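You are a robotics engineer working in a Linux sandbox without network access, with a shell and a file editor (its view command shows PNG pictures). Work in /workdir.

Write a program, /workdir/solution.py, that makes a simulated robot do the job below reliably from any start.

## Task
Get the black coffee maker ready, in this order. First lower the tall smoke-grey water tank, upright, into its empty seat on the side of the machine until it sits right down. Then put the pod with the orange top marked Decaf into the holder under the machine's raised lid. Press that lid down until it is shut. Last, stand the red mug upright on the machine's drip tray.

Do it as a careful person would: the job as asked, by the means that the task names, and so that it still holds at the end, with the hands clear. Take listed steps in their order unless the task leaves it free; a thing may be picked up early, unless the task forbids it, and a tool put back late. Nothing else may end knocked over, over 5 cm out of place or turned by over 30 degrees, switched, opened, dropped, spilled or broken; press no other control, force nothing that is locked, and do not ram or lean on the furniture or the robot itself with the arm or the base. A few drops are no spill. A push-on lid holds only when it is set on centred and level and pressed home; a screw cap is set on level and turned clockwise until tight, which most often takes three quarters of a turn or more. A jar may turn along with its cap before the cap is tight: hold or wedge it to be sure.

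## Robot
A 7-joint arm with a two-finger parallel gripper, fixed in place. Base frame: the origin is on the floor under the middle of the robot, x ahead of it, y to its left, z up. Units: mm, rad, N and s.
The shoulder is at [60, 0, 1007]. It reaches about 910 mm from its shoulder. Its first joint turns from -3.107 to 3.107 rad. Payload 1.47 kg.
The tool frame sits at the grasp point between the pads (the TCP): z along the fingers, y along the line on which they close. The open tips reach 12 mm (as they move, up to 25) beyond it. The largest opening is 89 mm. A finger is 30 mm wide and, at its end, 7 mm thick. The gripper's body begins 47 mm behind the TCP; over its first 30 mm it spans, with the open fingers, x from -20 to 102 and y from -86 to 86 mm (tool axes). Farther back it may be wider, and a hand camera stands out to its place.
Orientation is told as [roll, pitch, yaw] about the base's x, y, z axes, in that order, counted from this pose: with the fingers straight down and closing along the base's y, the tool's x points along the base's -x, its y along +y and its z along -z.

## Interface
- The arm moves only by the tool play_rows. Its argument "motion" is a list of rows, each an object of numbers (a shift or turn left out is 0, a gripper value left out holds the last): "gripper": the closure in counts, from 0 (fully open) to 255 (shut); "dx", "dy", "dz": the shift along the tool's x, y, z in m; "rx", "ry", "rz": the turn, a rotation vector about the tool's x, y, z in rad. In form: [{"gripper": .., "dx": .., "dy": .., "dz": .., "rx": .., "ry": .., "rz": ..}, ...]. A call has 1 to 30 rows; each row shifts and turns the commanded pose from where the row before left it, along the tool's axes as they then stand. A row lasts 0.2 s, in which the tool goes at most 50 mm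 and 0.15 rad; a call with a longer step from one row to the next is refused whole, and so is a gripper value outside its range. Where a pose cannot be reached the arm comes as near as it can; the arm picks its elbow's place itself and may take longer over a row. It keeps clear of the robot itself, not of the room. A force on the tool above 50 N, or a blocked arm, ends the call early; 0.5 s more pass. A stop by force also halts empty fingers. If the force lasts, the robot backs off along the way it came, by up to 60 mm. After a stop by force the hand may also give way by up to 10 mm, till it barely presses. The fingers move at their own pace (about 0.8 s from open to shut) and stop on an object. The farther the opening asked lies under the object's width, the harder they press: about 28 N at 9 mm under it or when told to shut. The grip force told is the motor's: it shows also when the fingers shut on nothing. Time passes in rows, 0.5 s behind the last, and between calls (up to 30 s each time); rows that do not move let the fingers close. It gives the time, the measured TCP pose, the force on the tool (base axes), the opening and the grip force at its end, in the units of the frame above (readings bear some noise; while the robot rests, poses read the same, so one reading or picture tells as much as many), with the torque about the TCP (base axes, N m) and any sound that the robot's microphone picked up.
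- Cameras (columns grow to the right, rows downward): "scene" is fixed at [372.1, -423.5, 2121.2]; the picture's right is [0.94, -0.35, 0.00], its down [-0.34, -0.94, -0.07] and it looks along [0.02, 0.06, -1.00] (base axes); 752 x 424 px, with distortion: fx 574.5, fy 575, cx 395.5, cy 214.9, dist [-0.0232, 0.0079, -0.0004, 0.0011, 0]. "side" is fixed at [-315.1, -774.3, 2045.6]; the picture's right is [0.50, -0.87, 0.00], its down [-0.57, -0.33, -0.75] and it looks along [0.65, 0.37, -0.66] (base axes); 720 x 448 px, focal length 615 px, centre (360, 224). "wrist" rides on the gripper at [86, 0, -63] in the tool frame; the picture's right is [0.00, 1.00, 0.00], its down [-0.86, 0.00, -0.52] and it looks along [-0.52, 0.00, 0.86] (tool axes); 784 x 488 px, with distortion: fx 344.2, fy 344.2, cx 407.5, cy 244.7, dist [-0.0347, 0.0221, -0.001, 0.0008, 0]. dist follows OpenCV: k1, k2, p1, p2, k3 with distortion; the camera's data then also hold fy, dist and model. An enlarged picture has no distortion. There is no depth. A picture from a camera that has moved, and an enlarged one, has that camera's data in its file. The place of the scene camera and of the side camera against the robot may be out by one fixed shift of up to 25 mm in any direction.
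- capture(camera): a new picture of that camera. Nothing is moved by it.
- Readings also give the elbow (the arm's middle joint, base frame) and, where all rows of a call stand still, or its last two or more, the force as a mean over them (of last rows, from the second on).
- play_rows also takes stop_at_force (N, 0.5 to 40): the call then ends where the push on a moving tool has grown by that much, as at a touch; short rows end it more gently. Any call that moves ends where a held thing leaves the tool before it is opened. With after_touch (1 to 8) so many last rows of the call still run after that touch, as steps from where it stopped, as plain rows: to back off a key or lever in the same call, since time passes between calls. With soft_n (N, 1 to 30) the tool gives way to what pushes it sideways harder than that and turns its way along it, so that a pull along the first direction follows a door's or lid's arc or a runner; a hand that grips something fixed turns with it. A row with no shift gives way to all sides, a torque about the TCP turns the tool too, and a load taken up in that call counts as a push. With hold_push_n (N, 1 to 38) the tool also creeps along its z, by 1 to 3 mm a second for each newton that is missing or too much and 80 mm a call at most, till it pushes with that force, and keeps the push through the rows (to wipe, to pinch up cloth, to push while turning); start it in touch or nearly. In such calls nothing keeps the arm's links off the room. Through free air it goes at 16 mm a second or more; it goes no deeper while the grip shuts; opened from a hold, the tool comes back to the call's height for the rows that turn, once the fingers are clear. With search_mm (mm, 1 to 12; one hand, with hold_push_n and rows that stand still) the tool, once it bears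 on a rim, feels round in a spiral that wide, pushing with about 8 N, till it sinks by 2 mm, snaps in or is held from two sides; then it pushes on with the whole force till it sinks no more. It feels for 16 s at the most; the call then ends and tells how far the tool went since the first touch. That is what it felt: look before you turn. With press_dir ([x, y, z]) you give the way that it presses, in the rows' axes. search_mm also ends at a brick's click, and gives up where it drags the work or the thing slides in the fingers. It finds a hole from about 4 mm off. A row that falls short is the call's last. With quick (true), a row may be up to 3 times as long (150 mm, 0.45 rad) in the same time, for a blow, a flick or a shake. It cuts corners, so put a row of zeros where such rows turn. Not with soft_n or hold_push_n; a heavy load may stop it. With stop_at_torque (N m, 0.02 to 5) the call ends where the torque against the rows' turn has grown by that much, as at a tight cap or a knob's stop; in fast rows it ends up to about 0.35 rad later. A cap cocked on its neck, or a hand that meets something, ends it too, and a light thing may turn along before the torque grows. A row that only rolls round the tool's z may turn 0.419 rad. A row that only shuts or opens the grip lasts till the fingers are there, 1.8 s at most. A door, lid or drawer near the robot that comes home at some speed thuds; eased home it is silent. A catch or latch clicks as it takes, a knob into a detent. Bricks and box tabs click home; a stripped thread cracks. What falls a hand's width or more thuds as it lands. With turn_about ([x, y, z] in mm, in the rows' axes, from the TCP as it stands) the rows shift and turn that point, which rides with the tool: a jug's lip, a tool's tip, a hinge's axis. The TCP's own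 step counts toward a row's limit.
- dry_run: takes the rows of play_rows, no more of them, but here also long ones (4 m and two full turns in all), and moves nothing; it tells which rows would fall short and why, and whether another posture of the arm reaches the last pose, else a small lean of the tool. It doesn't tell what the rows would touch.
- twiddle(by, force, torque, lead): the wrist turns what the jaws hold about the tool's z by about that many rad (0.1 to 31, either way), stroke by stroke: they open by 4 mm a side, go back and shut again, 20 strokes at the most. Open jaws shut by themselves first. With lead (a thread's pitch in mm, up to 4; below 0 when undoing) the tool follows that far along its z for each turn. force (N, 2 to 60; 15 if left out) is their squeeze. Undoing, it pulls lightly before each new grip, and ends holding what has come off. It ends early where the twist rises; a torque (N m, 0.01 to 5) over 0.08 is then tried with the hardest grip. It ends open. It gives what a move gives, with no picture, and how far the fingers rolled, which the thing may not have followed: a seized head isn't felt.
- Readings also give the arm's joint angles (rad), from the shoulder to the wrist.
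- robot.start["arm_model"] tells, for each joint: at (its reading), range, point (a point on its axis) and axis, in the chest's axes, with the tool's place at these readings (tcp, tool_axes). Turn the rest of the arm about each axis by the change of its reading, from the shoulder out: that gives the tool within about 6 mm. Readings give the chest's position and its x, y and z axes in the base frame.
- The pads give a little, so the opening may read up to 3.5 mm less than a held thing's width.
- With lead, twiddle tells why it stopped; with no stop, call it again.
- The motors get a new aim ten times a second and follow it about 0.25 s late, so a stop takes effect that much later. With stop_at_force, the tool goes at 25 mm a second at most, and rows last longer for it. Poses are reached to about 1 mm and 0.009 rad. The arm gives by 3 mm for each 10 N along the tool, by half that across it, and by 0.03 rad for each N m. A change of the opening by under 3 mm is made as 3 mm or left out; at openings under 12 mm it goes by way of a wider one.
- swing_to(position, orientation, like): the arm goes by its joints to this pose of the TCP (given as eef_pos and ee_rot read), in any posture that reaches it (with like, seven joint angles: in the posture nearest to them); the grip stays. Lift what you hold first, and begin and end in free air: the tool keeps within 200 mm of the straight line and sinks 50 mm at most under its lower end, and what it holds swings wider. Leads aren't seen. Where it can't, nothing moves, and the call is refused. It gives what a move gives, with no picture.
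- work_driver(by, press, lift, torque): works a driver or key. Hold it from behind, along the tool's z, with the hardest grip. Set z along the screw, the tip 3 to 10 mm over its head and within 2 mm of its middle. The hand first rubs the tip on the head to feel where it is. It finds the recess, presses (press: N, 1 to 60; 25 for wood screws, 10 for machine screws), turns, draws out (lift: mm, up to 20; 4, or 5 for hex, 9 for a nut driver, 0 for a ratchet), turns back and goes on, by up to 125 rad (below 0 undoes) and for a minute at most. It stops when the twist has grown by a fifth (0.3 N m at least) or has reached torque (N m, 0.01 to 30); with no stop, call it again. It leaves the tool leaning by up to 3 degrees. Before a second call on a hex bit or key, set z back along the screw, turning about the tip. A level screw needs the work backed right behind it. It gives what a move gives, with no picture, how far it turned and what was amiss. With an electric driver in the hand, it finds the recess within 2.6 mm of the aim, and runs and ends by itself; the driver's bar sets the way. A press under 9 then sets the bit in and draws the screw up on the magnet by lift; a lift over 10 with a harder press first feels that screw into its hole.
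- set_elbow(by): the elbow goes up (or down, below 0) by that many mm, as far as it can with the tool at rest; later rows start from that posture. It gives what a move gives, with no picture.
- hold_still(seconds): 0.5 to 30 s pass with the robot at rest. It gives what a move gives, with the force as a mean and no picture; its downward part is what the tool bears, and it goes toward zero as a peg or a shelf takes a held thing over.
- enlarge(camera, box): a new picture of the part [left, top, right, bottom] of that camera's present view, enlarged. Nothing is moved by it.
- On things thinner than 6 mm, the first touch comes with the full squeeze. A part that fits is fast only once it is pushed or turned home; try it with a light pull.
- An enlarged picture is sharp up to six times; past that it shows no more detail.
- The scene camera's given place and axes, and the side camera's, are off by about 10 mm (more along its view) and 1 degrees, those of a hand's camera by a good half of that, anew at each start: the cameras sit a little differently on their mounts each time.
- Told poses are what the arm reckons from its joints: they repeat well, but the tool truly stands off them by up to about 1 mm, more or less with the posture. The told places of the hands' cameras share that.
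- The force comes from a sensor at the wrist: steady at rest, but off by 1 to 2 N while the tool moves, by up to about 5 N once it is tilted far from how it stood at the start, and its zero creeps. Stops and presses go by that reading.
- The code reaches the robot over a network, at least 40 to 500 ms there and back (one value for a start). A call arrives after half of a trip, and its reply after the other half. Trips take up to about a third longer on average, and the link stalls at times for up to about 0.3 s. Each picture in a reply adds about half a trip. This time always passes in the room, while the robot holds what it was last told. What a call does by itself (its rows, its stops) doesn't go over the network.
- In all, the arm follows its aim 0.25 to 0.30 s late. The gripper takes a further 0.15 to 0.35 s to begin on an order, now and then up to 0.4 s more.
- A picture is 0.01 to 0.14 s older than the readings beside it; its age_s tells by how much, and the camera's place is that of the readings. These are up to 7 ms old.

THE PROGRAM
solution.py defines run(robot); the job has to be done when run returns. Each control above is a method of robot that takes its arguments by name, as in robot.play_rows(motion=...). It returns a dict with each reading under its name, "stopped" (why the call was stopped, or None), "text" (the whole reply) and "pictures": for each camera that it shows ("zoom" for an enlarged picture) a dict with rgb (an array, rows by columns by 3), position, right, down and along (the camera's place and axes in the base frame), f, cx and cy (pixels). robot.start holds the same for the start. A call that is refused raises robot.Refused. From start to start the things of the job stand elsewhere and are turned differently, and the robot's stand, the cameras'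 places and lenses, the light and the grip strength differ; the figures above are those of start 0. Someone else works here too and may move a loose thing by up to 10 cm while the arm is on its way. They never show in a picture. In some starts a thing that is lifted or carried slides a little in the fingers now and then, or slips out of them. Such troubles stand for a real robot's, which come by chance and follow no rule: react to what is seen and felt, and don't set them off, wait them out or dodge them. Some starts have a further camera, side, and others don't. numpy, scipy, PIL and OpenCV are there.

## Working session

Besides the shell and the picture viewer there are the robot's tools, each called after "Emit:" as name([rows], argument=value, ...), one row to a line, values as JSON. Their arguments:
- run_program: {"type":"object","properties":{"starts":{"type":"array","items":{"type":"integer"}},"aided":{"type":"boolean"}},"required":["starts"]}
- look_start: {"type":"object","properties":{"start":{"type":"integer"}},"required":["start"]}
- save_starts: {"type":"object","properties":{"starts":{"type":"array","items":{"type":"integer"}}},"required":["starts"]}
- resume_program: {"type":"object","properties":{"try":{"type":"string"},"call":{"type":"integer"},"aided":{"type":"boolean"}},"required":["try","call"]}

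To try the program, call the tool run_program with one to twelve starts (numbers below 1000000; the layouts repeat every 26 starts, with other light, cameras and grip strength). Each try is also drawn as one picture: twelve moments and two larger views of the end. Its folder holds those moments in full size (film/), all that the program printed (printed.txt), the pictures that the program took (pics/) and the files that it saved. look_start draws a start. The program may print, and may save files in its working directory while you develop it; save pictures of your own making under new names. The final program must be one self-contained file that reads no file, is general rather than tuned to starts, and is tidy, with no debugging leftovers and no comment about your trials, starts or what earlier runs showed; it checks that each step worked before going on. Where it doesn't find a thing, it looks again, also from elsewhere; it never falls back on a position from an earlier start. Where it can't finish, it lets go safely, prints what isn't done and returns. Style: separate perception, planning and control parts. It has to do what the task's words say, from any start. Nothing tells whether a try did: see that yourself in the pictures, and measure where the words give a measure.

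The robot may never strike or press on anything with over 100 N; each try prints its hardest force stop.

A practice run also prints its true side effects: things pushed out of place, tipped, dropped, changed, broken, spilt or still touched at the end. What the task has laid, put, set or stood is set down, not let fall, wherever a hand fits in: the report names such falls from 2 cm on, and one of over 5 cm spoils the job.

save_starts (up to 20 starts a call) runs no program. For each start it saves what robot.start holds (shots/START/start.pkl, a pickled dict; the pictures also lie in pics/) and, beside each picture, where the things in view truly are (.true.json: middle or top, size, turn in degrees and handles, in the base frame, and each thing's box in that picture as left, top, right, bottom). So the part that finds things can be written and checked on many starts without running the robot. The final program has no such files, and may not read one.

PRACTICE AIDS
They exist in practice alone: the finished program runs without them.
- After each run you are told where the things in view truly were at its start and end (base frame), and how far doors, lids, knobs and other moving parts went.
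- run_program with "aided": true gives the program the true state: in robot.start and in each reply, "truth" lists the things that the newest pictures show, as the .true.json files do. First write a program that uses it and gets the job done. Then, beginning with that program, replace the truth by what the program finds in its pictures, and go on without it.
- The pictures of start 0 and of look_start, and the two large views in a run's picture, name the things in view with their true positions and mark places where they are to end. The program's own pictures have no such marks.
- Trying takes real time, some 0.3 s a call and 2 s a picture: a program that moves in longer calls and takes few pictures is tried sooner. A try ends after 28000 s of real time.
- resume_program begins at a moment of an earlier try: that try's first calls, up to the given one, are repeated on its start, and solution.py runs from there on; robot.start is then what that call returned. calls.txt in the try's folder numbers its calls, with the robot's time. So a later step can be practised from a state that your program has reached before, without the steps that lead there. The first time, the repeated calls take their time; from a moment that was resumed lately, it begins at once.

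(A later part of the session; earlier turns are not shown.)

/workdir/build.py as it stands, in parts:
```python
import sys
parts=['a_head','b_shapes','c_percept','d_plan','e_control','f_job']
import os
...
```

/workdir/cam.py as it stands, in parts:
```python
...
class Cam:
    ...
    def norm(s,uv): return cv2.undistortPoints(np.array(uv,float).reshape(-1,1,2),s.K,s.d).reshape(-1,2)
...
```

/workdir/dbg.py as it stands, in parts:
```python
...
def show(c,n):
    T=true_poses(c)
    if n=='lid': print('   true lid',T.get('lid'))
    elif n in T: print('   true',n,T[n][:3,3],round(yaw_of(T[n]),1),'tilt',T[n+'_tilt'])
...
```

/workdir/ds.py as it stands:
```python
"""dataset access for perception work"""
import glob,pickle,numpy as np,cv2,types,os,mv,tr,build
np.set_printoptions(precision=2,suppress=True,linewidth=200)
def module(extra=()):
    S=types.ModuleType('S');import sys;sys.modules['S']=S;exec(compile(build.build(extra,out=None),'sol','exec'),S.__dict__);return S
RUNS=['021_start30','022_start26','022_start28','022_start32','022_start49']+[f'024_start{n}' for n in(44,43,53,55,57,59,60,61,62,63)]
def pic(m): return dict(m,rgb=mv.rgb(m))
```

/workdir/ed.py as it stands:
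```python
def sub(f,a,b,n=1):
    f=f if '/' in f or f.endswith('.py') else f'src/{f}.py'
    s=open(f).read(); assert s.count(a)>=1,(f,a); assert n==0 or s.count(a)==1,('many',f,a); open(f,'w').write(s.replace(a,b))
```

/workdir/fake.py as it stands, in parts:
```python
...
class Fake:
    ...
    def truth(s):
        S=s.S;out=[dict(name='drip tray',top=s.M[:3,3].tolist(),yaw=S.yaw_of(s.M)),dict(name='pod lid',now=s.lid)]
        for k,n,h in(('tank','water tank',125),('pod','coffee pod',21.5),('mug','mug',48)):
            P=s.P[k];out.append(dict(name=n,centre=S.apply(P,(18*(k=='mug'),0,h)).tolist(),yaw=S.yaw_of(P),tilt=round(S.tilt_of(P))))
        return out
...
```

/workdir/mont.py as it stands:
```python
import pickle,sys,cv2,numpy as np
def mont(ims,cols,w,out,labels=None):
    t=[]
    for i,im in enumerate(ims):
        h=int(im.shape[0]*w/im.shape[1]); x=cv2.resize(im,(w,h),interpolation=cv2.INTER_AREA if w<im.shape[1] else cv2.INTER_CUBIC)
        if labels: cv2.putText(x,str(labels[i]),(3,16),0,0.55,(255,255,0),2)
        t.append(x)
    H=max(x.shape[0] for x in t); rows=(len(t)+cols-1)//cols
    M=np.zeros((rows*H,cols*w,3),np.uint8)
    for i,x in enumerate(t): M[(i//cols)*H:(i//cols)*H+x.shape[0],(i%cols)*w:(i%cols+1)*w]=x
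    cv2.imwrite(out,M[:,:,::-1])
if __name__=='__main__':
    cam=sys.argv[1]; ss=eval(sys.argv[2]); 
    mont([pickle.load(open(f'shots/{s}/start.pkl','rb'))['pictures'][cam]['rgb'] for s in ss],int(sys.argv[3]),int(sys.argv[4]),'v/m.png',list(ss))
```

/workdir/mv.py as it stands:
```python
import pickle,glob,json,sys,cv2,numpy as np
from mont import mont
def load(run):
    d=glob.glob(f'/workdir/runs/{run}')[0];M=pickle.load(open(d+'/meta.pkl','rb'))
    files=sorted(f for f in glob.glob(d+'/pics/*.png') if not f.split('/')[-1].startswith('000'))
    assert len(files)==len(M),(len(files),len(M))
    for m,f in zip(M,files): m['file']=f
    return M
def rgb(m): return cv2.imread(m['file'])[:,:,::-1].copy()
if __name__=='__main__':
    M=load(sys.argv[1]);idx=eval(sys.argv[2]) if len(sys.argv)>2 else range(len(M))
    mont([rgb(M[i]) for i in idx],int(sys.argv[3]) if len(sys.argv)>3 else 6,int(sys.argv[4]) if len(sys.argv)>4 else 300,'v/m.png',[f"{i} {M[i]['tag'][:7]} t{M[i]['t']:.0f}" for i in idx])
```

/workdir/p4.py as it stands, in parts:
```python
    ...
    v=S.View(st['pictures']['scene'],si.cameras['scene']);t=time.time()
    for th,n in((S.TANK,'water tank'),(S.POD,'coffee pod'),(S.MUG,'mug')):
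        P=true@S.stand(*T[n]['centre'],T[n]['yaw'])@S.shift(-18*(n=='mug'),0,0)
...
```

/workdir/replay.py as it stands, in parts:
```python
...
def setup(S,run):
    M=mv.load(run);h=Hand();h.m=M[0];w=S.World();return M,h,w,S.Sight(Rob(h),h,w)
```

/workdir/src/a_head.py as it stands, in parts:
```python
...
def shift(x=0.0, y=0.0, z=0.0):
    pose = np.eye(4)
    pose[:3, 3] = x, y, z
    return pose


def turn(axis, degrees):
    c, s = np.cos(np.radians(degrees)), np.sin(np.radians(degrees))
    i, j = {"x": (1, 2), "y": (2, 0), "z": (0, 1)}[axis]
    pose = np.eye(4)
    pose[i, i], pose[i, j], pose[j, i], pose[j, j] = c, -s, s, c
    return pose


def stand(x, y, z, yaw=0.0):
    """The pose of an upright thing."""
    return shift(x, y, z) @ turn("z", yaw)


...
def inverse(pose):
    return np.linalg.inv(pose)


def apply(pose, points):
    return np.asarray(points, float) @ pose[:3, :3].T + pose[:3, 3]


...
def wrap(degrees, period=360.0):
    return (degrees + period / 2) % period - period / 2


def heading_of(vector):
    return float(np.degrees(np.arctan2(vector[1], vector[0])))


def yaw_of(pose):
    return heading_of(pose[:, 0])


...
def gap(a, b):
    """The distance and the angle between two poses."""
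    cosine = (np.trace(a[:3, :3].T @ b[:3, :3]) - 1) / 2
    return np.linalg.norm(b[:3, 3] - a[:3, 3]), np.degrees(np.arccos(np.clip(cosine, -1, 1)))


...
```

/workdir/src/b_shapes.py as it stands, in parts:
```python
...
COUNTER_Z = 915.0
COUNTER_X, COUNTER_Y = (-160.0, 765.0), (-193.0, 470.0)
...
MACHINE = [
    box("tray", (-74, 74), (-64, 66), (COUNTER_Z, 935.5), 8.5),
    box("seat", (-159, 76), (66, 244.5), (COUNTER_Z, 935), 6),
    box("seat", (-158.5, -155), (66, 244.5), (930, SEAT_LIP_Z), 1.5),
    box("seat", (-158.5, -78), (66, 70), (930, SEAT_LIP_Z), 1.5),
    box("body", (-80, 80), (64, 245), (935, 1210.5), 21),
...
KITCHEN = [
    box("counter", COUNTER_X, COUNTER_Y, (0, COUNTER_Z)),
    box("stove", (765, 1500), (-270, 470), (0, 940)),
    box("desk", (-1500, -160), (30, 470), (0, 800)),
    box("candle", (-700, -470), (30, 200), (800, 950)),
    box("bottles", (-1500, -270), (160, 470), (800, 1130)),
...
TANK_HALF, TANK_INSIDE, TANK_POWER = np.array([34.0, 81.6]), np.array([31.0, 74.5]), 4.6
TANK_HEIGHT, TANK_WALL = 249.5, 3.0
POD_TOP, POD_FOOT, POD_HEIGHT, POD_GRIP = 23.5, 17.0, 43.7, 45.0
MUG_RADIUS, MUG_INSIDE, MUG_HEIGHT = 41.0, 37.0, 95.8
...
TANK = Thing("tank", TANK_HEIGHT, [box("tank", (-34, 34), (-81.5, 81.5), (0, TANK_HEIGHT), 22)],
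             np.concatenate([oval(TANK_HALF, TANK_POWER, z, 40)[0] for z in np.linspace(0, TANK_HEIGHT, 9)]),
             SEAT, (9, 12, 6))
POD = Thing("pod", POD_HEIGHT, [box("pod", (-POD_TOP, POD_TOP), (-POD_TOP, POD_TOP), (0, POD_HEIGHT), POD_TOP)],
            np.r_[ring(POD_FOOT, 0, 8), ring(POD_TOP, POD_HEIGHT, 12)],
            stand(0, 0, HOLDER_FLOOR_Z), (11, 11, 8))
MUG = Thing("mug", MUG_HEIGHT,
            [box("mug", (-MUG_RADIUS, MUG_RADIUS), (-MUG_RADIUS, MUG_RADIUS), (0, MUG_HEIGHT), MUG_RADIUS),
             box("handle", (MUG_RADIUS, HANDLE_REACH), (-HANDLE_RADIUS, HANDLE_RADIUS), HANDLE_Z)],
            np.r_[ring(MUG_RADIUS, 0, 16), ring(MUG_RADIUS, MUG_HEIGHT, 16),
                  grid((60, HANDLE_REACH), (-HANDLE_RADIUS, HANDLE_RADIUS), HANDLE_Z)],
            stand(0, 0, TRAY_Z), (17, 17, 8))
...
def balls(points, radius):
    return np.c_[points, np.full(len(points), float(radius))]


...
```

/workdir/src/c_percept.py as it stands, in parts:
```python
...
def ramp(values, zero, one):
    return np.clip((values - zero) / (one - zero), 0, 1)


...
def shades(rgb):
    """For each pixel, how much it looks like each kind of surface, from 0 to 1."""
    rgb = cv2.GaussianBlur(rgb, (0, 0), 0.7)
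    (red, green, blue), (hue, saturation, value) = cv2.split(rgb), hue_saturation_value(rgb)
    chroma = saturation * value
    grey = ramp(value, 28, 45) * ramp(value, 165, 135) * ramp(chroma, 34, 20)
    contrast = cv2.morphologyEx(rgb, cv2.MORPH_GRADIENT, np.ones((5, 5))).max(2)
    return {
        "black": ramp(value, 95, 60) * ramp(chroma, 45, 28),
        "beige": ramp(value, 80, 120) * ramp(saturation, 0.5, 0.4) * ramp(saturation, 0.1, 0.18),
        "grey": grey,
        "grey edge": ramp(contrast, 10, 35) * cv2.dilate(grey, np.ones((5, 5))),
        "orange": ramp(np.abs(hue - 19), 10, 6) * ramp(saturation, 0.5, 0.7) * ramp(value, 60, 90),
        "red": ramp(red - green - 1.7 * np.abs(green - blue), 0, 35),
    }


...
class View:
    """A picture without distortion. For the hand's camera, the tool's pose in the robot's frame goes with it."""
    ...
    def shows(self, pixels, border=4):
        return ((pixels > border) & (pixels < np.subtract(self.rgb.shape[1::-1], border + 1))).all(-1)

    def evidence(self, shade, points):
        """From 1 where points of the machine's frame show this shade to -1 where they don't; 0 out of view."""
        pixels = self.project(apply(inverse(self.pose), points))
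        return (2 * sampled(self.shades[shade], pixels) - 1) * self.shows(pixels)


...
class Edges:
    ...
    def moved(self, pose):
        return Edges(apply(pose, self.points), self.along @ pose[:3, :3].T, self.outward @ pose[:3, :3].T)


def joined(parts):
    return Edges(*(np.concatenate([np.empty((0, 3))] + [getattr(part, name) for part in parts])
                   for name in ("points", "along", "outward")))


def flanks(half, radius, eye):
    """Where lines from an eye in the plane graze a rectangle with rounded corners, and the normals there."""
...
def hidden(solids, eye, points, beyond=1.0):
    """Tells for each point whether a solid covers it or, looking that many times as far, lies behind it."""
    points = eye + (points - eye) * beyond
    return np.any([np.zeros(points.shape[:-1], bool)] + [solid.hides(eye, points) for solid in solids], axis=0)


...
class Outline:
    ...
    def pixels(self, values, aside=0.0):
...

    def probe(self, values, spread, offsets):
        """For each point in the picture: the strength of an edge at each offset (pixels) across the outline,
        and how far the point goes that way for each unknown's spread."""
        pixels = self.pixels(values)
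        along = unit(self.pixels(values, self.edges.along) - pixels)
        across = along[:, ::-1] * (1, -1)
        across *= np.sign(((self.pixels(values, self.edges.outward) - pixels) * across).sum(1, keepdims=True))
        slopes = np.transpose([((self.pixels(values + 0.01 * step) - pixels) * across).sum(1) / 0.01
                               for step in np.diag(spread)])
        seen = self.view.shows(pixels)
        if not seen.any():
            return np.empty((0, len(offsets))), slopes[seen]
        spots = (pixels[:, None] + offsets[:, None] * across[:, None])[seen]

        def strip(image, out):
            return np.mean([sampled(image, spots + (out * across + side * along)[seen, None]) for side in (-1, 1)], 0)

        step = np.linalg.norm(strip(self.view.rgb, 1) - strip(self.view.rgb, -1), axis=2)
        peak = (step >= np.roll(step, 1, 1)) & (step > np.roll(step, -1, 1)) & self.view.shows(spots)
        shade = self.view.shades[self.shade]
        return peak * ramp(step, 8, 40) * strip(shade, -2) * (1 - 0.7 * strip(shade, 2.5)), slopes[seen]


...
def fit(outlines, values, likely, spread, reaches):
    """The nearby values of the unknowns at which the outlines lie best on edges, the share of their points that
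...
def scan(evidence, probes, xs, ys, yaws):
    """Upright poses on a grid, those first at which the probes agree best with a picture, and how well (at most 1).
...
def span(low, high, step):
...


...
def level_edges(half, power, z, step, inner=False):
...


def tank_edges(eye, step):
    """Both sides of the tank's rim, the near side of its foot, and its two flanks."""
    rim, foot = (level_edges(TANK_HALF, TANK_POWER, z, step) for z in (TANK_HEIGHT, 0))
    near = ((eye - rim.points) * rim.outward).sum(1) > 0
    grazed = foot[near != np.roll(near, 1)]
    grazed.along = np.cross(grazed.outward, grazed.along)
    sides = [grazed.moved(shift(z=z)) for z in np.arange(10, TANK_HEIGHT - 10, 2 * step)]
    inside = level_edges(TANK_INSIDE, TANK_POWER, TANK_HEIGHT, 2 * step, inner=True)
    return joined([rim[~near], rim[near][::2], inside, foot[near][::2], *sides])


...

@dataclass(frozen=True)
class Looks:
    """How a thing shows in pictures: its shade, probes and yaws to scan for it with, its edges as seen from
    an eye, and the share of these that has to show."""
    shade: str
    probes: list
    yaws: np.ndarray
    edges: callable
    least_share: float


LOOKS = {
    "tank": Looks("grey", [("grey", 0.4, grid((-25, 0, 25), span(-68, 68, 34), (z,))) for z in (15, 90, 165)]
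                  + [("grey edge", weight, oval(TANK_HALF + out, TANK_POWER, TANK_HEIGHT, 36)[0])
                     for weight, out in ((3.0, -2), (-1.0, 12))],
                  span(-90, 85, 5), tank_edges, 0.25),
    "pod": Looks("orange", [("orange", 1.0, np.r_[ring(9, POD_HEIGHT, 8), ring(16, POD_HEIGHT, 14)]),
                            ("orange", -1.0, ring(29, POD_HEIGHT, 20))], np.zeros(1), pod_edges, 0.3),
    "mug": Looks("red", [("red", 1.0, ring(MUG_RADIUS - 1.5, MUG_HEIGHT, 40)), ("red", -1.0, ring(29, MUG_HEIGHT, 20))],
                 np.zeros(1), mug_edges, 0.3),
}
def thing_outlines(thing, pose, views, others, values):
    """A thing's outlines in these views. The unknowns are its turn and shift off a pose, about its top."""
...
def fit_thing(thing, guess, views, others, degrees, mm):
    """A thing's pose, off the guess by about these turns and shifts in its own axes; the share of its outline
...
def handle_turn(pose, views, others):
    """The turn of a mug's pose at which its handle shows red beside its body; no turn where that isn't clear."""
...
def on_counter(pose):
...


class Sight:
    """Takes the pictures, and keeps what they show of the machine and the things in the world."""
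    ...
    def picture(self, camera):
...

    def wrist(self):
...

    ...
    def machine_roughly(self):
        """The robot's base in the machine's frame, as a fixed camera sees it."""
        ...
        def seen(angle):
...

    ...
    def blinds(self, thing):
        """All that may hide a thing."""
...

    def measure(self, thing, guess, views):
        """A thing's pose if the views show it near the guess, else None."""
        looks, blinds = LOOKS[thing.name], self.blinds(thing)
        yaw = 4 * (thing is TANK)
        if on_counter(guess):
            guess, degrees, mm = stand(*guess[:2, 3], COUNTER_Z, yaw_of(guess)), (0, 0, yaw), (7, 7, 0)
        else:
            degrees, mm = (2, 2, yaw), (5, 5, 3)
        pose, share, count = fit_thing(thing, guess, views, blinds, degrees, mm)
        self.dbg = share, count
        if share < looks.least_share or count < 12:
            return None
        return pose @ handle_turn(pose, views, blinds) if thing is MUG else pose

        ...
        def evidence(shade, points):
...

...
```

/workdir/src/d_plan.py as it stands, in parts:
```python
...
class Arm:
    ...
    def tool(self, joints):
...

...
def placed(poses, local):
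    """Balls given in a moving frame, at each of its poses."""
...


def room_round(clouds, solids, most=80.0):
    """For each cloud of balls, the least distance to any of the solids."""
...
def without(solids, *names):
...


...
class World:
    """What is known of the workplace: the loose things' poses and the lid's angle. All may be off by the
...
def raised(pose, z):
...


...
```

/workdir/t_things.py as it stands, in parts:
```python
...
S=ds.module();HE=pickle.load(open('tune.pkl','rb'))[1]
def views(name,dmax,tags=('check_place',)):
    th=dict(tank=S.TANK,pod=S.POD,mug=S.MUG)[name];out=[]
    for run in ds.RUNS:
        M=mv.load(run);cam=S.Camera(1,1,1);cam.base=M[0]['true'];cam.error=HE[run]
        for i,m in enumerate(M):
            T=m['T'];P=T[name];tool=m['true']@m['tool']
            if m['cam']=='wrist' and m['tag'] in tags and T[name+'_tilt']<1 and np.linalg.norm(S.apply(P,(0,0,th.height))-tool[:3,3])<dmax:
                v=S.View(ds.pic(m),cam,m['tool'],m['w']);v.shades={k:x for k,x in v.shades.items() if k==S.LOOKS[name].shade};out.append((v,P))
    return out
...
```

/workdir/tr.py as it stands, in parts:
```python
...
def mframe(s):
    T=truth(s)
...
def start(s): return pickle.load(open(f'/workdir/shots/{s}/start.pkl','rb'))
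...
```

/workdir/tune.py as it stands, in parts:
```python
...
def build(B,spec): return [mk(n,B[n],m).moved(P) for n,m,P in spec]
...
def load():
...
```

```bash
cd /workdir && cat > p5.py <<'E'
import ds,tr,numpy as np,time,sys,itertools
S=ds.module()
class Rob:
    def __init__(s,st): s.start=st
    def capture(s,camera): return s.start
for s in eval(sys.argv[1]):
    st=tr.start(s);o,a=tr.mframe(s);true=S.inverse(S.stand(*o,0,np.degrees(a)));T=tr.truth(s)
    w=S.World();si=S.Sight(Rob(st),None,w);b=si.machine_roughly();out=[]
    v=S.View(st['pictures']['scene'],si.cameras['scene'])
    th,n=dict(tank=(S.TANK,'water tank'),mug=(S.MUG,'mug'))[sys.argv[2]];P=true@S.stand(*T[n]['centre'],T[n]['yaw'])@S.shift(-18*(n=='mug'),0,0);L=S.LOOKS[th.name];bl=si.blinds(th)
    ev=lambda sh,p:v.evidence(sh,p+(0,0,915))*~S.hidden(bl,v.eye,p+(0,0,915))
    for g,sc in itertools.islice(S.scan(ev,L.probes,S.span(*S.COUNTER_X,4),S.span(-193,120,4),L.yaws),8):
        g=S.raised(g,915)
        if S.room_round(S.placed(g[None],S.balls(th.skin,0)),S.without(S.MACHINE+S.KITCHEN,'counter'))[0]<-8: continue
        Q=si.measure(th,g,[v])
        if Q is None: continue
        out.append((si.dbg[1]*si.dbg[0],f'{"*" if np.hypot(*(Q-P)[:2,3])<10 else " "}{sc:.2f} {si.dbg[0]:.2f} {si.dbg[1]:3} {Q[0,3]:4.0f},{Q[1,3]:4.0f}'))
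    out=[o for _,o in sorted(out,reverse=True)];out=out[:1]+[o for o in out[1:] if o[0]!='*' or out[0][0]!='*'][:1]
    print(f'{s:2}',' | '.join(out).ljust(52),flush=True)
E
export OMP_NUM_THREADS=1; (python3 p5.py "range(20)" tank > /tmp/a.txt 2>&1 & python3 p5.py "range(20,40)" tank > /tmp/b.txt 2>&1; wait); paste /tmp/a.txt /tmp/b.txt
```

```text
 0 *0.68 0.69  70 -113, -79                            	20 *0.59 0.53  70 -110, -80                            
 1 *0.53 0.49  53 -110, -75 |  0.27 0.31  38    2, -93 	21 *0.54 0.54  62 -108, -76 |  0.33 0.44  50  -52,-118 
 2 *0.59 0.61  78 -109, -77 |  0.49 0.48  59 -110,  21 	22 *0.47 0.57  78 -109, -78                            
 3 *0.28 0.57  73 -112, -78                            	23 *0.64 0.70  88 -112, -79 |  0.33 0.33  39 -128,  92 
 4 *0.58 0.62  78 -111, -76                            	24 *0.59 0.37  46 -110, -77                            
 5 *0.57 0.64  70 -109, -78 |  0.46 0.33  42    0, -94 	25 *0.79 0.90 120 -111, -78 |  0.38 0.43  56  -69,-108 
 6 *0.62 0.62  85  -90,-115 |  0.40 0.33  45  -63, -94 	26 *0.86 0.95 120 -110, -77 |  0.43 0.48  60 -110, -54 
 7 *0.80 0.73  87 -111, -79 |  0.33 0.36  39 -111,  36 	27 *0.56 0.54  57 -109, -74 |  0.23 0.31  36 -107,-102 
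 8 *0.67 0.60  61 -111, -78                            	28 *0.64 0.55  64 -110, -78 |  0.29 0.27  33  -69,-109 
 9 *0.56 0.51  63 -110, -77                            	29 *0.64 0.53  54 -112, -78                            
10 *0.52 0.53  43 -109, -74 |  0.29 0.26  27 -111,-134 	30 *0.72 0.80  88 -111, -79 |  0.31 0.44  48  -67,-109 
11 *0.84 0.81 101 -110, -79 |  0.43 0.29  34 -124,  83 	31 *0.68 0.55  57 -110, -79 |  0.30 0.26  25 -109, -54 
12 *0.78 0.83  71 -110, -78 |  0.40 0.47  40 -109, -56 	32 *0.79 0.91 125  -90,-117 |  0.32 0.43  60 -117,-117 
13 *0.66 0.67  89 -109, -79 |  0.31 0.27  35 -109, -45 	33 *0.71 0.65  78 -112, -78 |  0.32 0.38  45 -110, -54 
14 *0.59 0.64  82 -110, -78                            	34 *0.75 0.71  85 -111, -79 |  0.47 0.26  30 -126,  78 
15 *0.31 0.74  89 -111, -78                            	35 *0.76 0.90 112 -110, -79 |  0.30 0.51  63  -66,-108 
16 *0.79 0.69  82 -111, -79 |  0.34 0.53  63 -111, -59 	36 *0.58 0.59  64 -109, -79 |  0.52 0.28  36   -1, -94 
17 *0.39 0.61  78  -37,-138 |  0.44 0.32  41  -40,-113 	37 *0.85 0.84  75 -112, -78 |  0.53 0.45  55 -111, -53 
18 *0.71 0.74  93  -95,-130 |  0.36 0.38  47 -105,-106 	38 *0.72 0.72  86 -111, -77 |  0.55 0.31  43  -38, -93 
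19 *0.61 0.56  42 -110, -75 |  0.28 0.26  24 -156,-188 	39 *0.63 0.58  63 -112, -80 |  0.49 0.31  38   -2,-116 
```

```bash
cd /workdir && python3 - <<'E'
from ed import sub
s=open('src/c_percept.py').read()
i=s.index('def tank_edges');j=s.index('@dataclass(frozen=True)\nclass Looks')
s=s[:i]+'''def vessel_edges(half, power, height, eye, step):
    """For an upright vessel: its rim's far side and near side, the near side of its foot, and its two flanks."""
    rim, foot = (level_edges(half, power, z, step) for z in (height, 0))
    near = ((eye - rim.points) * rim.outward).sum(1) > 0
    grazed = foot[near != np.roll(near, 1)]
    grazed.along = np.cross(grazed.outward, grazed.along)
    sides = joined([grazed.moved(shift(z=z)) for z in np.arange(10, height - 10, 2 * step)])
    return rim[~near], rim[near], foot[near], sides


def tank_edges(eye, step):
    far, near, foot, sides = vessel_edges(TANK_HALF, TANK_POWER, TANK_HEIGHT, eye, step)
    return joined([far, near[::2], foot[::2], sides, level_edges(TANK_INSIDE, TANK_POWER, TANK_HEIGHT, 2 * step, True)])


def pod_edges(eye, step):
    return level_edges((POD_TOP, POD_TOP), 2, POD_HEIGHT, step)


def mug_edges(eye, step):
    """The red body's outline, and where its rim meets the white inside."""
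    far, _, _, sides = vessel_edges((MUG_RADIUS, MUG_RADIUS), 2, MUG_HEIGHT, eye, step)
    return joined([far, sides, level_edges((MUG_INSIDE, MUG_INSIDE), 2, MUG_HEIGHT, step, True)])


'''+s[j:]
i=s.index('    def measure(self')
s=s[:i]+'''    def fitted(self, thing, guess, views):
        """The pose near a guess at which a thing fits the views best, and how well; None if too little of it shows."""
        yaw = 4 * (thing is TANK)
        if on_counter(guess):
            guess, degrees, mm = stand(*guess[:2, 3], COUNTER_Z, yaw_of(guess)), (0, 0, yaw), (7, 7, 0)
        else:
            degrees, mm = (2, 2, yaw), (5, 5, 3)
        pose, share, count = fit_thing(thing, guess, views, self.blinds(thing), degrees, mm)
        self.dbg = share, count
        if share < LOOKS[thing.name].least_share or count < 10:
            return None, 0
        return pose @ handle_turn(pose, views, self.blinds(thing)) if thing is MUG else pose, share * count

    def measure(self, thing, guess, views):
        return self.fitted(thing, guess, views)[0]

    def find(self, thing, view):
        """Seeks a thing where it was, at its home, and wherever on the counter there is room for it."""
        looks, blinds = LOOKS[thing.name], self.blinds(thing)
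        fixed = without(MACHINE + KITCHEN, "counter")

        def evidence(shade, points):
            points = points + (0, 0, COUNTER_Z)
            return view.evidence(shade, points) * ~hidden(blinds + view.fingers, view.eye, points)

        places = scan(evidence, looks.probes, span(*COUNTER_X, 4), span(COUNTER_Y[0], 120, 4), looks.yaws)
        guesses = [raised(pose, COUNTER_Z) for pose, score in itertools.islice(places, 12) if score > 0.2]
        guesses = [pose for pose in guesses if room_round(placed(pose[None], balls(thing.skin, 0)), fixed)[0] > -8]
        guesses += [self.world.poses[thing.name]] if thing.name in self.world.poses else []
        return max((self.fitted(thing, guess, [view]) for guess in guesses + [thing.home]), key=lambda fit: fit[1])[0]

    def update_from_above(self, things):
        """Takes from the ceiling camera the places of those things that were unknown or have been moved."""
        view = View(self.picture("scene"), self.cameras["scene"])
        for thing in things:
            pose, known = self.find(thing, view), self.world.poses.get(thing.name)
            if pose is not None and (known is None or gap(known, pose)[0] > 25):
                self.world.poses[thing.name] = pose

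    def update_from_survey(self):
        """Measures the things in all the pictures that were taken of the machine."""
        for thing in (TANK, POD, MUG):
            known = self.world.poses.get(thing.name)
            pose = None if known is None else self.measure(thing, known, self.surveyed)
            if pose is None:
                pose = self.find(thing, self.surveyed[-1])
            if pose is not None:
                self.world.poses[thing.name] = pose

    def in_hand(self, thing, guess):
        """The pose of a held thing, or None if it isn't seen. It can't shift or lean towards a finger."""
        view, hand = self.wrist(), self.hand
        degrees, mm = {"tank": ((3, 0.7, 0.7), (0.7, 5, 5)), "pod": ((5, 5, 0), (3, 3, 4)),
                       "mug": ((3, 3, 0), (3, 3, 4))}[thing.name]
        pose, share, count = fit_thing(thing, guess, [view], self.blinds(thing), degrees, mm)
        self.dbg = share, count
        return pose if share >= LOOKS[thing.name].least_share and count >= 20 else None


'''
open('src/c_percept.py','w').write(s)
sub('c_percept','tank_edges, 0.25','tank_edges, 0.35')
E
cat > p6.py <<'E'
"""in_hand accuracy with true base and tuned hand-eye"""
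import ds,mv,numpy as np,time,sys,pickle,replay
S=ds.module();HE=pickle.load(open('tune.pkl','rb'))[1];rng=np.random.default_rng(0)
name=sys.argv[1];th=dict(tank=S.TANK,pod=S.POD,mug=S.MUG)[name];R=[]
for run in ds.RUNS:
    M,h,w,si=replay.setup(S,run);cam=si.cameras['wrist'];h.base=cam.base=M[0]['true'];cam.error=HE[run]
    for i,m in enumerate(M):
        if m['tag']!='in_hand': continue
        h.m=m;T=m['T'];P=T[name];d=np.linalg.norm(S.apply(P,(0,0,th.height))-h.tool[:3,3])
        if d>90 or (name=='pod')!=(35<m['w']<50) or T[name+'_tilt']>1 or rng.random()>float(sys.argv[3]): continue
        w.poses={k:T[k] for k in('tank','pod','mug')};w.lid=T['lid']
        if name=='pod': P=P@S.turn('z',S.heading_of(h.tool[:,2])-S.yaw_of(P))
        if name=='tank' and abs(S.wrap(S.heading_of(h.tool[:,2])-S.yaw_of(P)-90))>90: P=P@S.turn('z',180)
        g=P@S.shift(*rng.normal(0,(0.3,3,4) if name=='tank' else (2,2,3)))
        Q=si.in_hand(th,g)
        if Q is None: print(run,i,'NONE',np.round(si.dbg,2));continue
        D=S.inverse(P)@Q;top=S.apply(D,(0,0,th.height))-(0,0,th.height)
        R.append((*top,*np.degrees(S.Rotation.from_matrix(D[:3,:3]).as_rotvec()),*D[:3,3],*si.dbg))
        if np.linalg.norm(D[:3,3])>float(sys.argv[2]): print(run,i,np.round(R[-1],1),m['w'])
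R=np.array(R);print(name,len(R),'top xyz, rot, foot xyz\nmedian',np.median(R,0),'\nmad',np.median(np.abs(R-np.median(R,0)),0)*1.5,'share pct',np.percentile(R[:,-2],[2,10,50]))
E
export OMP_NUM_THREADS=1; (python3 p6.py tank 6 1 > /tmp/a.txt 2>&1 & (python3 p6.py pod 4 1;python3 p6.py mug 5 1) > /tmp/b.txt 2>&1; wait); tail -22 /tmp/a.txt; tail -40 /tmp/b.txt
```

```text
022_start49 14 [ -0.4   4.6  -4.7  -0.   -0.    0.1  -0.3   4.5  -4.7   0.6 131. ] 3.3
024_start43 10 [  1.3   0.3  -3.9   2.7   0.2  -1.2   0.7  12.1  -3.6   0.6 185. ] 3.2
024_start43 15 [ -0.3   2.5   0.   -1.4  -1.7  -0.2   7.   -3.5   0.2   0.6 147. ] 3.2
024_start43 16 [  0.5   2.2  -0.6  -1.   -1.2  -0.9   5.7  -2.   -0.5   0.6 152. ] 3.2
024_start55 20 [  1.1   1.   -4.6   2.4  -0.6  -0.1   3.5  11.5  -4.4   0.5 134. ] 3.2
024_start59 12 NONE [ 0.3 77. ]
024_start59 13 NONE [ 0.34 84.  ]
024_start59 14 [ -0.1  -0.8  -3.1   2.9   0.2  -0.1  -1.1  11.8  -2.8   0.4 105. ] 3.2
tank 96 top xyz, rot, foot xyz
median [  0.35  -0.06   0.09   0.06   0.09   0.14  -0.15   0.05   0.11   0.67 165.5 ] 
mad [ 0.84  0.9   0.69  0.32  0.18  0.24  0.96  1.27  0.67  0.08 23.25] share pct [0.41 0.55 0.67]
021_start30 24 NONE [0. 0.]
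022_start26 24 NONE [ 0.95 19.  ]
022_start28 24 NONE [ 0.3 14. ]
022_start32 40 [ 3.3 -0.2 -5.6  0.2  4.7  0.  -0.2 -0.  -5.4  0.8 65. ] 44.7
022_start32 41 NONE [0. 0.]
022_start49 24 [  3.4  -2.1   0.1 -12.3  -0.6   0.    3.8 -11.5   1.1   0.6  38. ] 46.9
024_start44 36 NONE [0.09 4.  ]
024_start55 32 [ 4.7 -0.3 -7.8 -0.1 -3.1  0.   7.1 -0.4 -7.7  0.9 29. ] 44.8
024_start57 25 [ 5.2  1.1 -5.2  7.1 -2.7 -0.   7.3  6.6 -4.8  0.7 30. ] 45.1
024_start59 25 NONE [0. 0.]
024_start59 26 NONE [0. 0.]
024_start60 25 [ 6.3  0.1 -7.   6.9 -2.5  0.   8.2  5.3 -6.6  0.7 30. ] 46.3
024_start61 25 [ 5.   1.3 -3.2  3.1 -2.4 -0.   6.8  3.7 -3.1  0.5 24. ] 46.9
024_start62 25 NONE [0. 0.]
024_start63 25 [ 5.7 -1.1 -8.7 -5.9 -4.9  0.   9.4 -5.6 -8.3  0.9 37. ] 44.5
pod 60 top xyz, rot, foot xyz
median [-0.03 -0.15 -0.71  0.15 -0.54 -0.    0.43 -0.06 -0.7   0.93 82.  ] 
mad [0.54 0.53 0.53 0.34 0.95 0.   1.03 0.6  0.54 0.06 6.  ] share pct [0.61 0.8  0.93]
024_start59 40 NONE [0. 0.]
mug 90 top xyz, rot, foot xyz
median [  0.01   0.03  -0.28  -0.    -0.03   0.     0.13   0.    -0.27   0.94 299.  ] 
mad [ 0.73  0.62  0.56  0.31  0.42  0.    0.85  0.9   0.55  0.06 81.75] share pct [0.73 0.83 0.94]
```

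```bash
cd /workdir && cat > mm.py <<'E'
import mv,sys
from mont import mont
L=[a.split(':') for a in sys.argv[3:]];ims=[];tags=[]
for r,i in L:
    r,s=r.split('_');m=mv.load(f'{r}_start{s}')[int(i)];ims.append(mv.rgb(m));tags.append(f"{s}:{i} {m['tag'][:7]}")
mont(ims,int(sys.argv[1]),int(sys.argv[2]),'v/m.png',tags)
E
python3 mm.py 3 500 021_30:24 024_60:25 024_59:26 024_43:10 024_59:14 024_59:40
```

```text
(no output)
```

View /workdir/v/m.png

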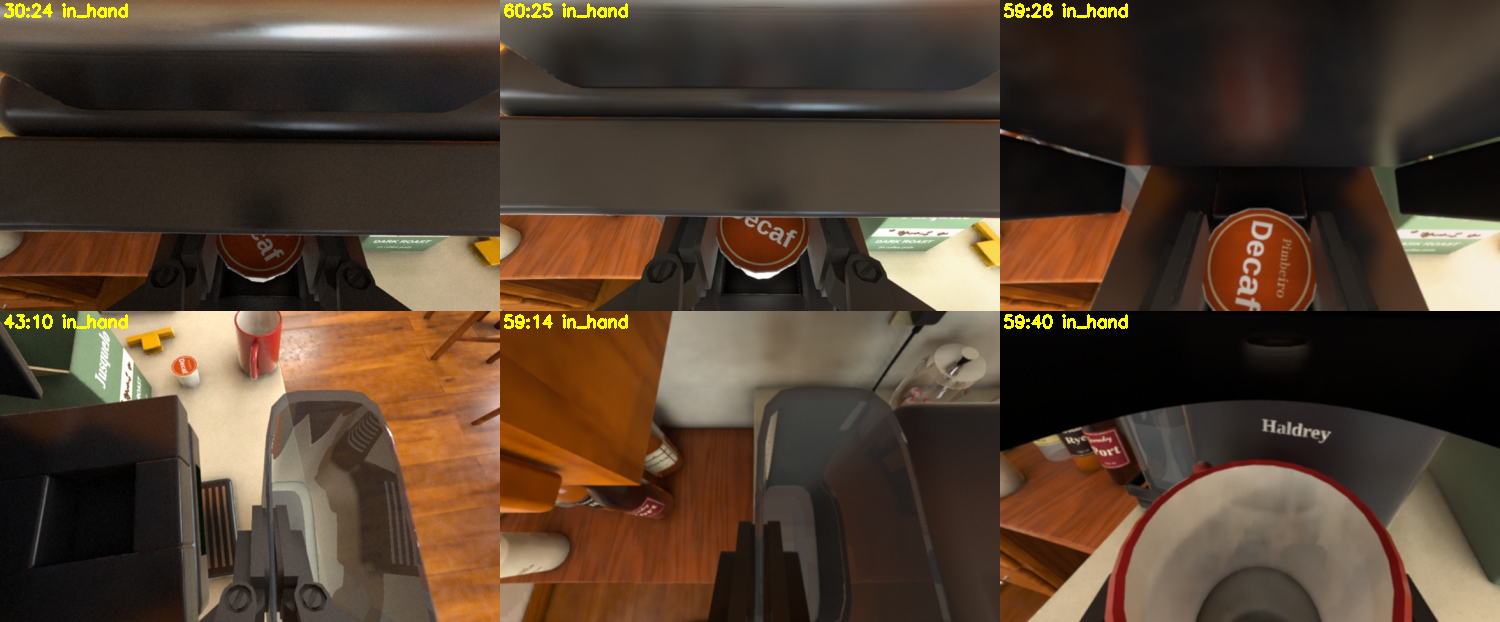

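```bash
cd /workdir && python3 - <<'E'
s=open('src/c_percept.py').read()
i=s.index('    def in_hand(self')
s=s[:i]+'''    def in_hand(self, thing, guess):
        """The pose of a held thing, or None if it isn't seen. It is taken to have slid, or to lean too, only where
        that fits the picture clearly better."""
        view, blinds = self.wrist(), self.blinds(thing)
        top = thing.skin[thing.skin[:, 2] == thing.height]
        if hidden(blinds, view.eye, apply(guess, top)).mean() > 0.2:
            return None
        degrees, mm = np.array(LOOKS[thing.name].play)
        fits = [(fit_thing(thing, guess, [view], blinds, degrees * lean, mm * slide), favour)
                for lean, slide, favour in [(0.1, 0.2, 1.1), (0.1, 1, 1.06), (1, 1, 1)]]
        (pose, share, count), _ = max(fits, key=lambda entry: entry[0][2] * entry[1])
        self.dbg = share, count
        return pose if share >= LOOKS[thing.name].least_share and count >= 40 else None


'''
open('src/c_percept.py','w').write(s)
from ed import sub
sub('c_percept','''an eye, and the share of these that has to show."""''','''an eye, the share of these that has to show, and the play that it has in the fingers (turns and shifts)."""''')
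sub('c_percept','''    least_share: float
''','''    least_share: float
    play: tuple
''')
sub('c_percept','tank_edges, 0.35)','tank_edges, 0.35, ((3, 1, 1), (1, 5, 5)))')
sub('c_percept','np.zeros(1), pod_edges, 0.3)','\n                 np.zeros(1), pod_edges, 0.3, ((5, 5, 0), (3, 3, 4)))')
sub('c_percept','20))], \n','20))],\n')
sub('c_percept','mug_edges, 0.3)','mug_edges, 0.3, ((3, 3, 0), (3, 3, 4)))')
E
export OMP_NUM_THREADS=1; (python3 p6.py tank 5 1 > /tmp/a.txt 2>&1 & (python3 p6.py pod 4 1;python3 p6.py mug 5 1) > /tmp/b.txt 2>&1; wait); tail -22 /tmp/a.txt; grep -v NONE /tmp/b.txt; grep -c NONE /tmp/b.txt
```

```text
022_start49 14 [ -0.3   4.3  -4.6   0.2   0.    0.   -0.4   5.   -4.6   0.5 126. ] 3.3
024_start43 15 [ -0.3   2.5   0.1  -1.4  -1.8  -0.2   7.4  -3.7   0.3   0.6 143. ] 3.2
024_start43 16 [  0.4   2.2  -0.5  -1.1  -1.2  -0.9   5.6  -2.4  -0.4   0.6 147. ] 3.2
024_start53 12 [ 0.5 -6.8 -0.1 -0.  -0.   0.   0.5 -6.8 -0.1  0.4 90. ] 3.1
024_start55 19 [  1.5   1.5  -0.7  -0.8  -0.9   0.    5.5  -1.8  -0.7   0.6 131. ] 3.2
024_start59 12 NONE [ 0.3 76. ]
024_start59 13 NONE [ 0.33 81.  ]
tank 96 top xyz, rot, foot xyz
median [  0.22   0.     0.17  -0.07   0.01   0.04   0.1   -0.26   0.21   0.67 165.5 ] 
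mad [ 0.83  0.89  0.72  0.17  0.02  0.06  0.91  0.84  0.67  0.07 23.25] share pct [0.42 0.56 0.67]
pod 54 top xyz, rot, foot xyz
median [-0.18 -0.13 -0.34  0.03 -0.05  0.   -0.09 -0.12 -0.34  0.92 82.  ] 
mad [0.46 0.52 0.69 0.07 0.14 0.   0.51 0.52 0.69 0.07 6.  ] share pct [0.78 0.85 0.92]
mug 80 top xyz, rot, foot xyz
median [  0.06   0.08  -0.27  -0.01  -0.     0.    -0.02   0.05  -0.27   0.92 309.  ] 
mad [ 0.71  0.63  0.55  0.11  0.16  0.    0.85  0.75  0.55  0.08 88.5 ] share pct [0.71 0.83 0.92]
25
```

```bash
cd /workdir && cat > ov2.py <<'E'
import ds,mv,numpy as np,sys,pickle,replay,cv2
from mont import mont
S=ds.module();HE=pickle.load(open('tune.pkl','rb'))[1];ims=[];tags=[]
for a in sys.argv[1:]:
    r,i=a.split(':');r,s=r.split('_');run=f'{r}_start{s}'
    M,h,w,si=replay.setup(S,run);cam=si.cameras['wrist'];h.base=cam.base=M[0]['true'];cam.error=HE[run];h.m=m=M[int(i)];T=m['T'];P=T['tank']
    w.poses={k:T[k] for k in('tank','pod','mug')};w.lid=T['lid'];v=si.wrist()
    o=S.thing_outlines(S.TANK,P,[v],si.blinds(S.TANK),np.zeros(6))[0];px=o.pixels(np.zeros(6))
    im=cv2.resize(np.uint8((v.rgb.clip(0,255)/255)**.7*255),None,fx=2,fy=2,interpolation=cv2.INTER_CUBIC)
    for p in px[v.shows(px)]: cv2.circle(im,tuple(int(x) for x in 2*p+1),1,(0,255,0),-1)
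    ims.append(im[200:976,720:1420]);tags.append(a+f" {T['tank_tilt']}")
mont(ims,3,520,'v/m.png',tags)
E
python3 ov2.py 022_49:14 024_43:15 024_53:12
```

```text
(no output)
```

View /workdir/v/m.png

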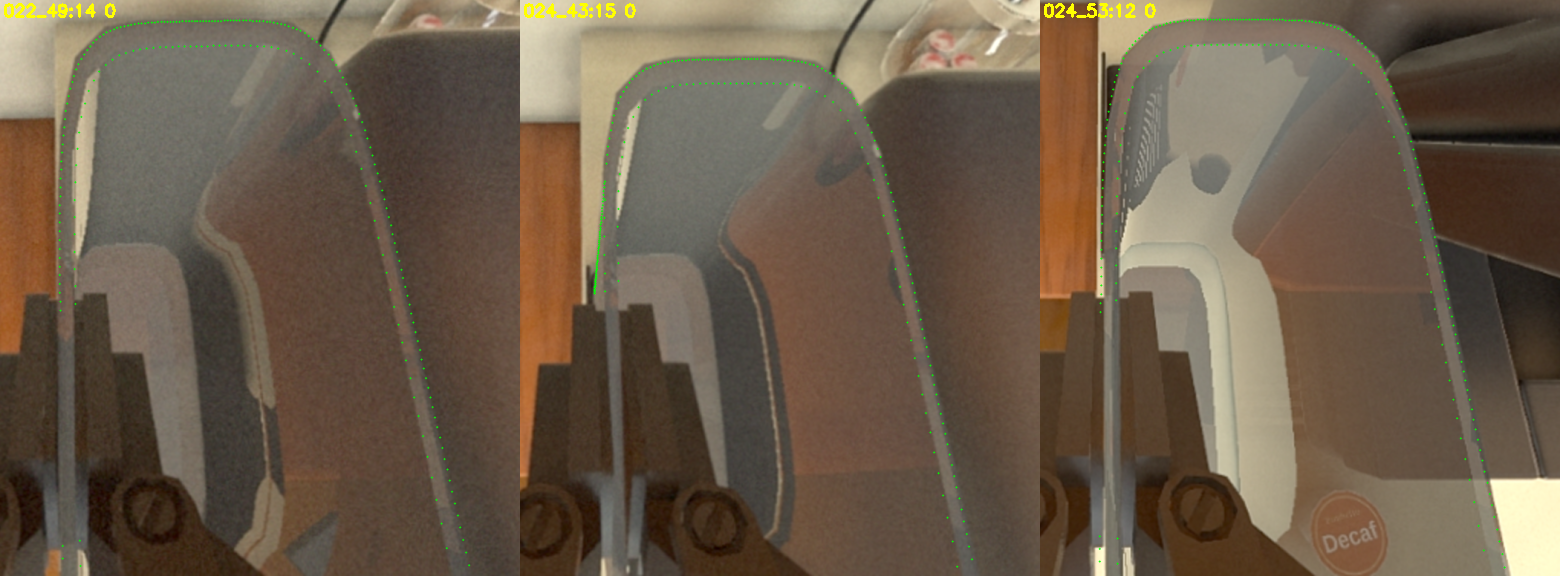

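```bash
cd /workdir && cat > p7.py <<'E'
"""variants of the edge measure on the tank: in hand and on the counter"""
import ds,mv,numpy as np,time,sys,pickle,replay,build,types
HE=pickle.load(open('tune.pkl','rb'))[1]
A="return peak * ramp(step, 8, 40) * strip(shade, -2) * (1 - 0.7 * strip(shade, 2.5)), slopes[seen]"
W="return peak * ramp(step / (30 + strip(self.view.rgb, 0).mean(2)), %s, %s) * strip(shade, -2) * (1 - %s * strip(shade, 2.5)), slopes[seen]"
G=("ramp(chroma, 34, 20)","ramp(chroma, 48, 28)");SD=("for side in (-1, 1)","for side in (-3, -1, 1, 3)")
V={'0':[],'1':[G],'2':[G,(A,W%(.04,.2,.7))],'3':[G,SD,(A,W%(.03,.16,.7))],'4':[G,SD,(A,W%(.03,.16,.4))],'5':[G,SD,(A,W%(.04,.25,.4))]}
for k in sys.argv[1]:
    src=build.build(out=None)
    for a,b in V[k]: assert a in src;src=src.replace(a,b)
    S=types.ModuleType('S');sys.modules['S']=S;exec(src,S.__dict__);rng=np.random.default_rng(0);th=S.TANK;R=[];C=[];F=[]
    for run in ds.RUNS:
        M,h,w,si=replay.setup(S,run);cam=si.cameras['wrist'];h.base=cam.base=M[0]['true'];cam.error=HE[run]
        for i,m in enumerate(M):
            h.m=m;T=m['T'];P=T['tank'];d=np.linalg.norm(S.apply(P,(0,0,th.height))-h.tool[:3,3])
            w.poses={k:T[k] for k in('tank','pod','mug')};w.lid=T['lid']
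            if T['tank_tilt']>1 or m['cam']!='wrist': continue
            if m['tag']=='in_hand' and d<90 and m['w']<8:
                if abs(S.wrap(S.heading_of(h.tool[:,2])-S.yaw_of(P)-90))>90: P=P@S.turn('z',180)
                Q=si.in_hand(th,P@S.shift(*rng.normal(0,(0.3,3,4))))
                R.append((np.nan if Q is None else np.linalg.norm((Q-P)[:3,3]),si.dbg[0]))
            elif m['tag']=='check_place' and d<190 and P[1,3]<50:
                v=si.wrist();Q=si.measure(th,P@S.stand(*rng.normal(0,4,2),0,rng.normal(0,3)),[v])
                C.append((np.nan if Q is None else np.linalg.norm((Q-P)[:3,3]),si.dbg[0]))
                si.measure(th,P@S.stand(45,30,0,20),[v]);F.append(si.dbg[0])
    for n,X in(('hand',R),('counter',C)):
        X=np.array(X);print(k,n,len(X),'none',np.isnan(X[:,0]).sum(),'err',np.nanpercentile(X[:,0],[50,90,97,100]),'share',np.percentile(X[:,1],[0,10,50]),'false',np.percentile(F,[50,90,100]),flush=True)
E
export OMP_NUM_THREADS=1; (python3 p7.py 024 > /tmp/a.txt 2>&1 & python3 p7.py 135 > /tmp/b.txt 2>&1; wait); cat /tmp/a.txt /tmp/b.txt | sort
```

```text
0 counter 76 none 0 err [0.57 1.63 2.2  2.59] share [0.48 0.69 0.75] false [0.11 0.18 0.23]
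0 hand 98 none 2 err [1.27 2.31 5.66 7.26] share [0.27 0.52 0.66] false [0.11 0.18 0.23]
1 counter 76 none 0 err [0.55 1.74 2.21 6.75] share [0.59 0.7  0.79] false [0.12 0.18 0.24]
1 hand 98 none 0 err [1.29 2.24 4.44 7.01] share [0.37 0.57 0.68] false [0.12 0.18 0.24]
2 counter 76 none 0 err [0.52 1.63 2.19 2.55] share [0.73 0.84 0.9 ] false [0.17 0.21 0.24]
2 hand 98 none 0 err [1.27 2.03 2.62 2.98] share [0.54 0.75 0.82] false [0.17 0.21 0.24]
3 counter 76 none 0 err [0.52 1.64 2.2  2.63] share [0.74 0.86 0.92] false [0.19 0.24 0.28]
3 hand 98 none 0 err [1.26 2.12 2.64 3.41] share [0.55 0.76 0.84] false [0.19 0.24 0.28]
4 counter 76 none 0 err [0.5  1.89 2.56 6.8 ] share [0.67 0.89 0.95] false [0.25 0.3  0.32]
4 hand 98 none 0 err [1.26 1.99 2.54 3.1 ] share [0.69 0.82 0.89] false [0.25 0.3  0.32]
5 counter 76 none 0 err [0.56 1.89 2.52 7.19] share [0.75 0.87 0.93] false [0.2  0.27 0.3 ]
5 hand 98 none 0 err [1.26 2.12 2.59 2.97] share [0.62 0.79 0.86] false [0.2  0.27 0.3 ]
```

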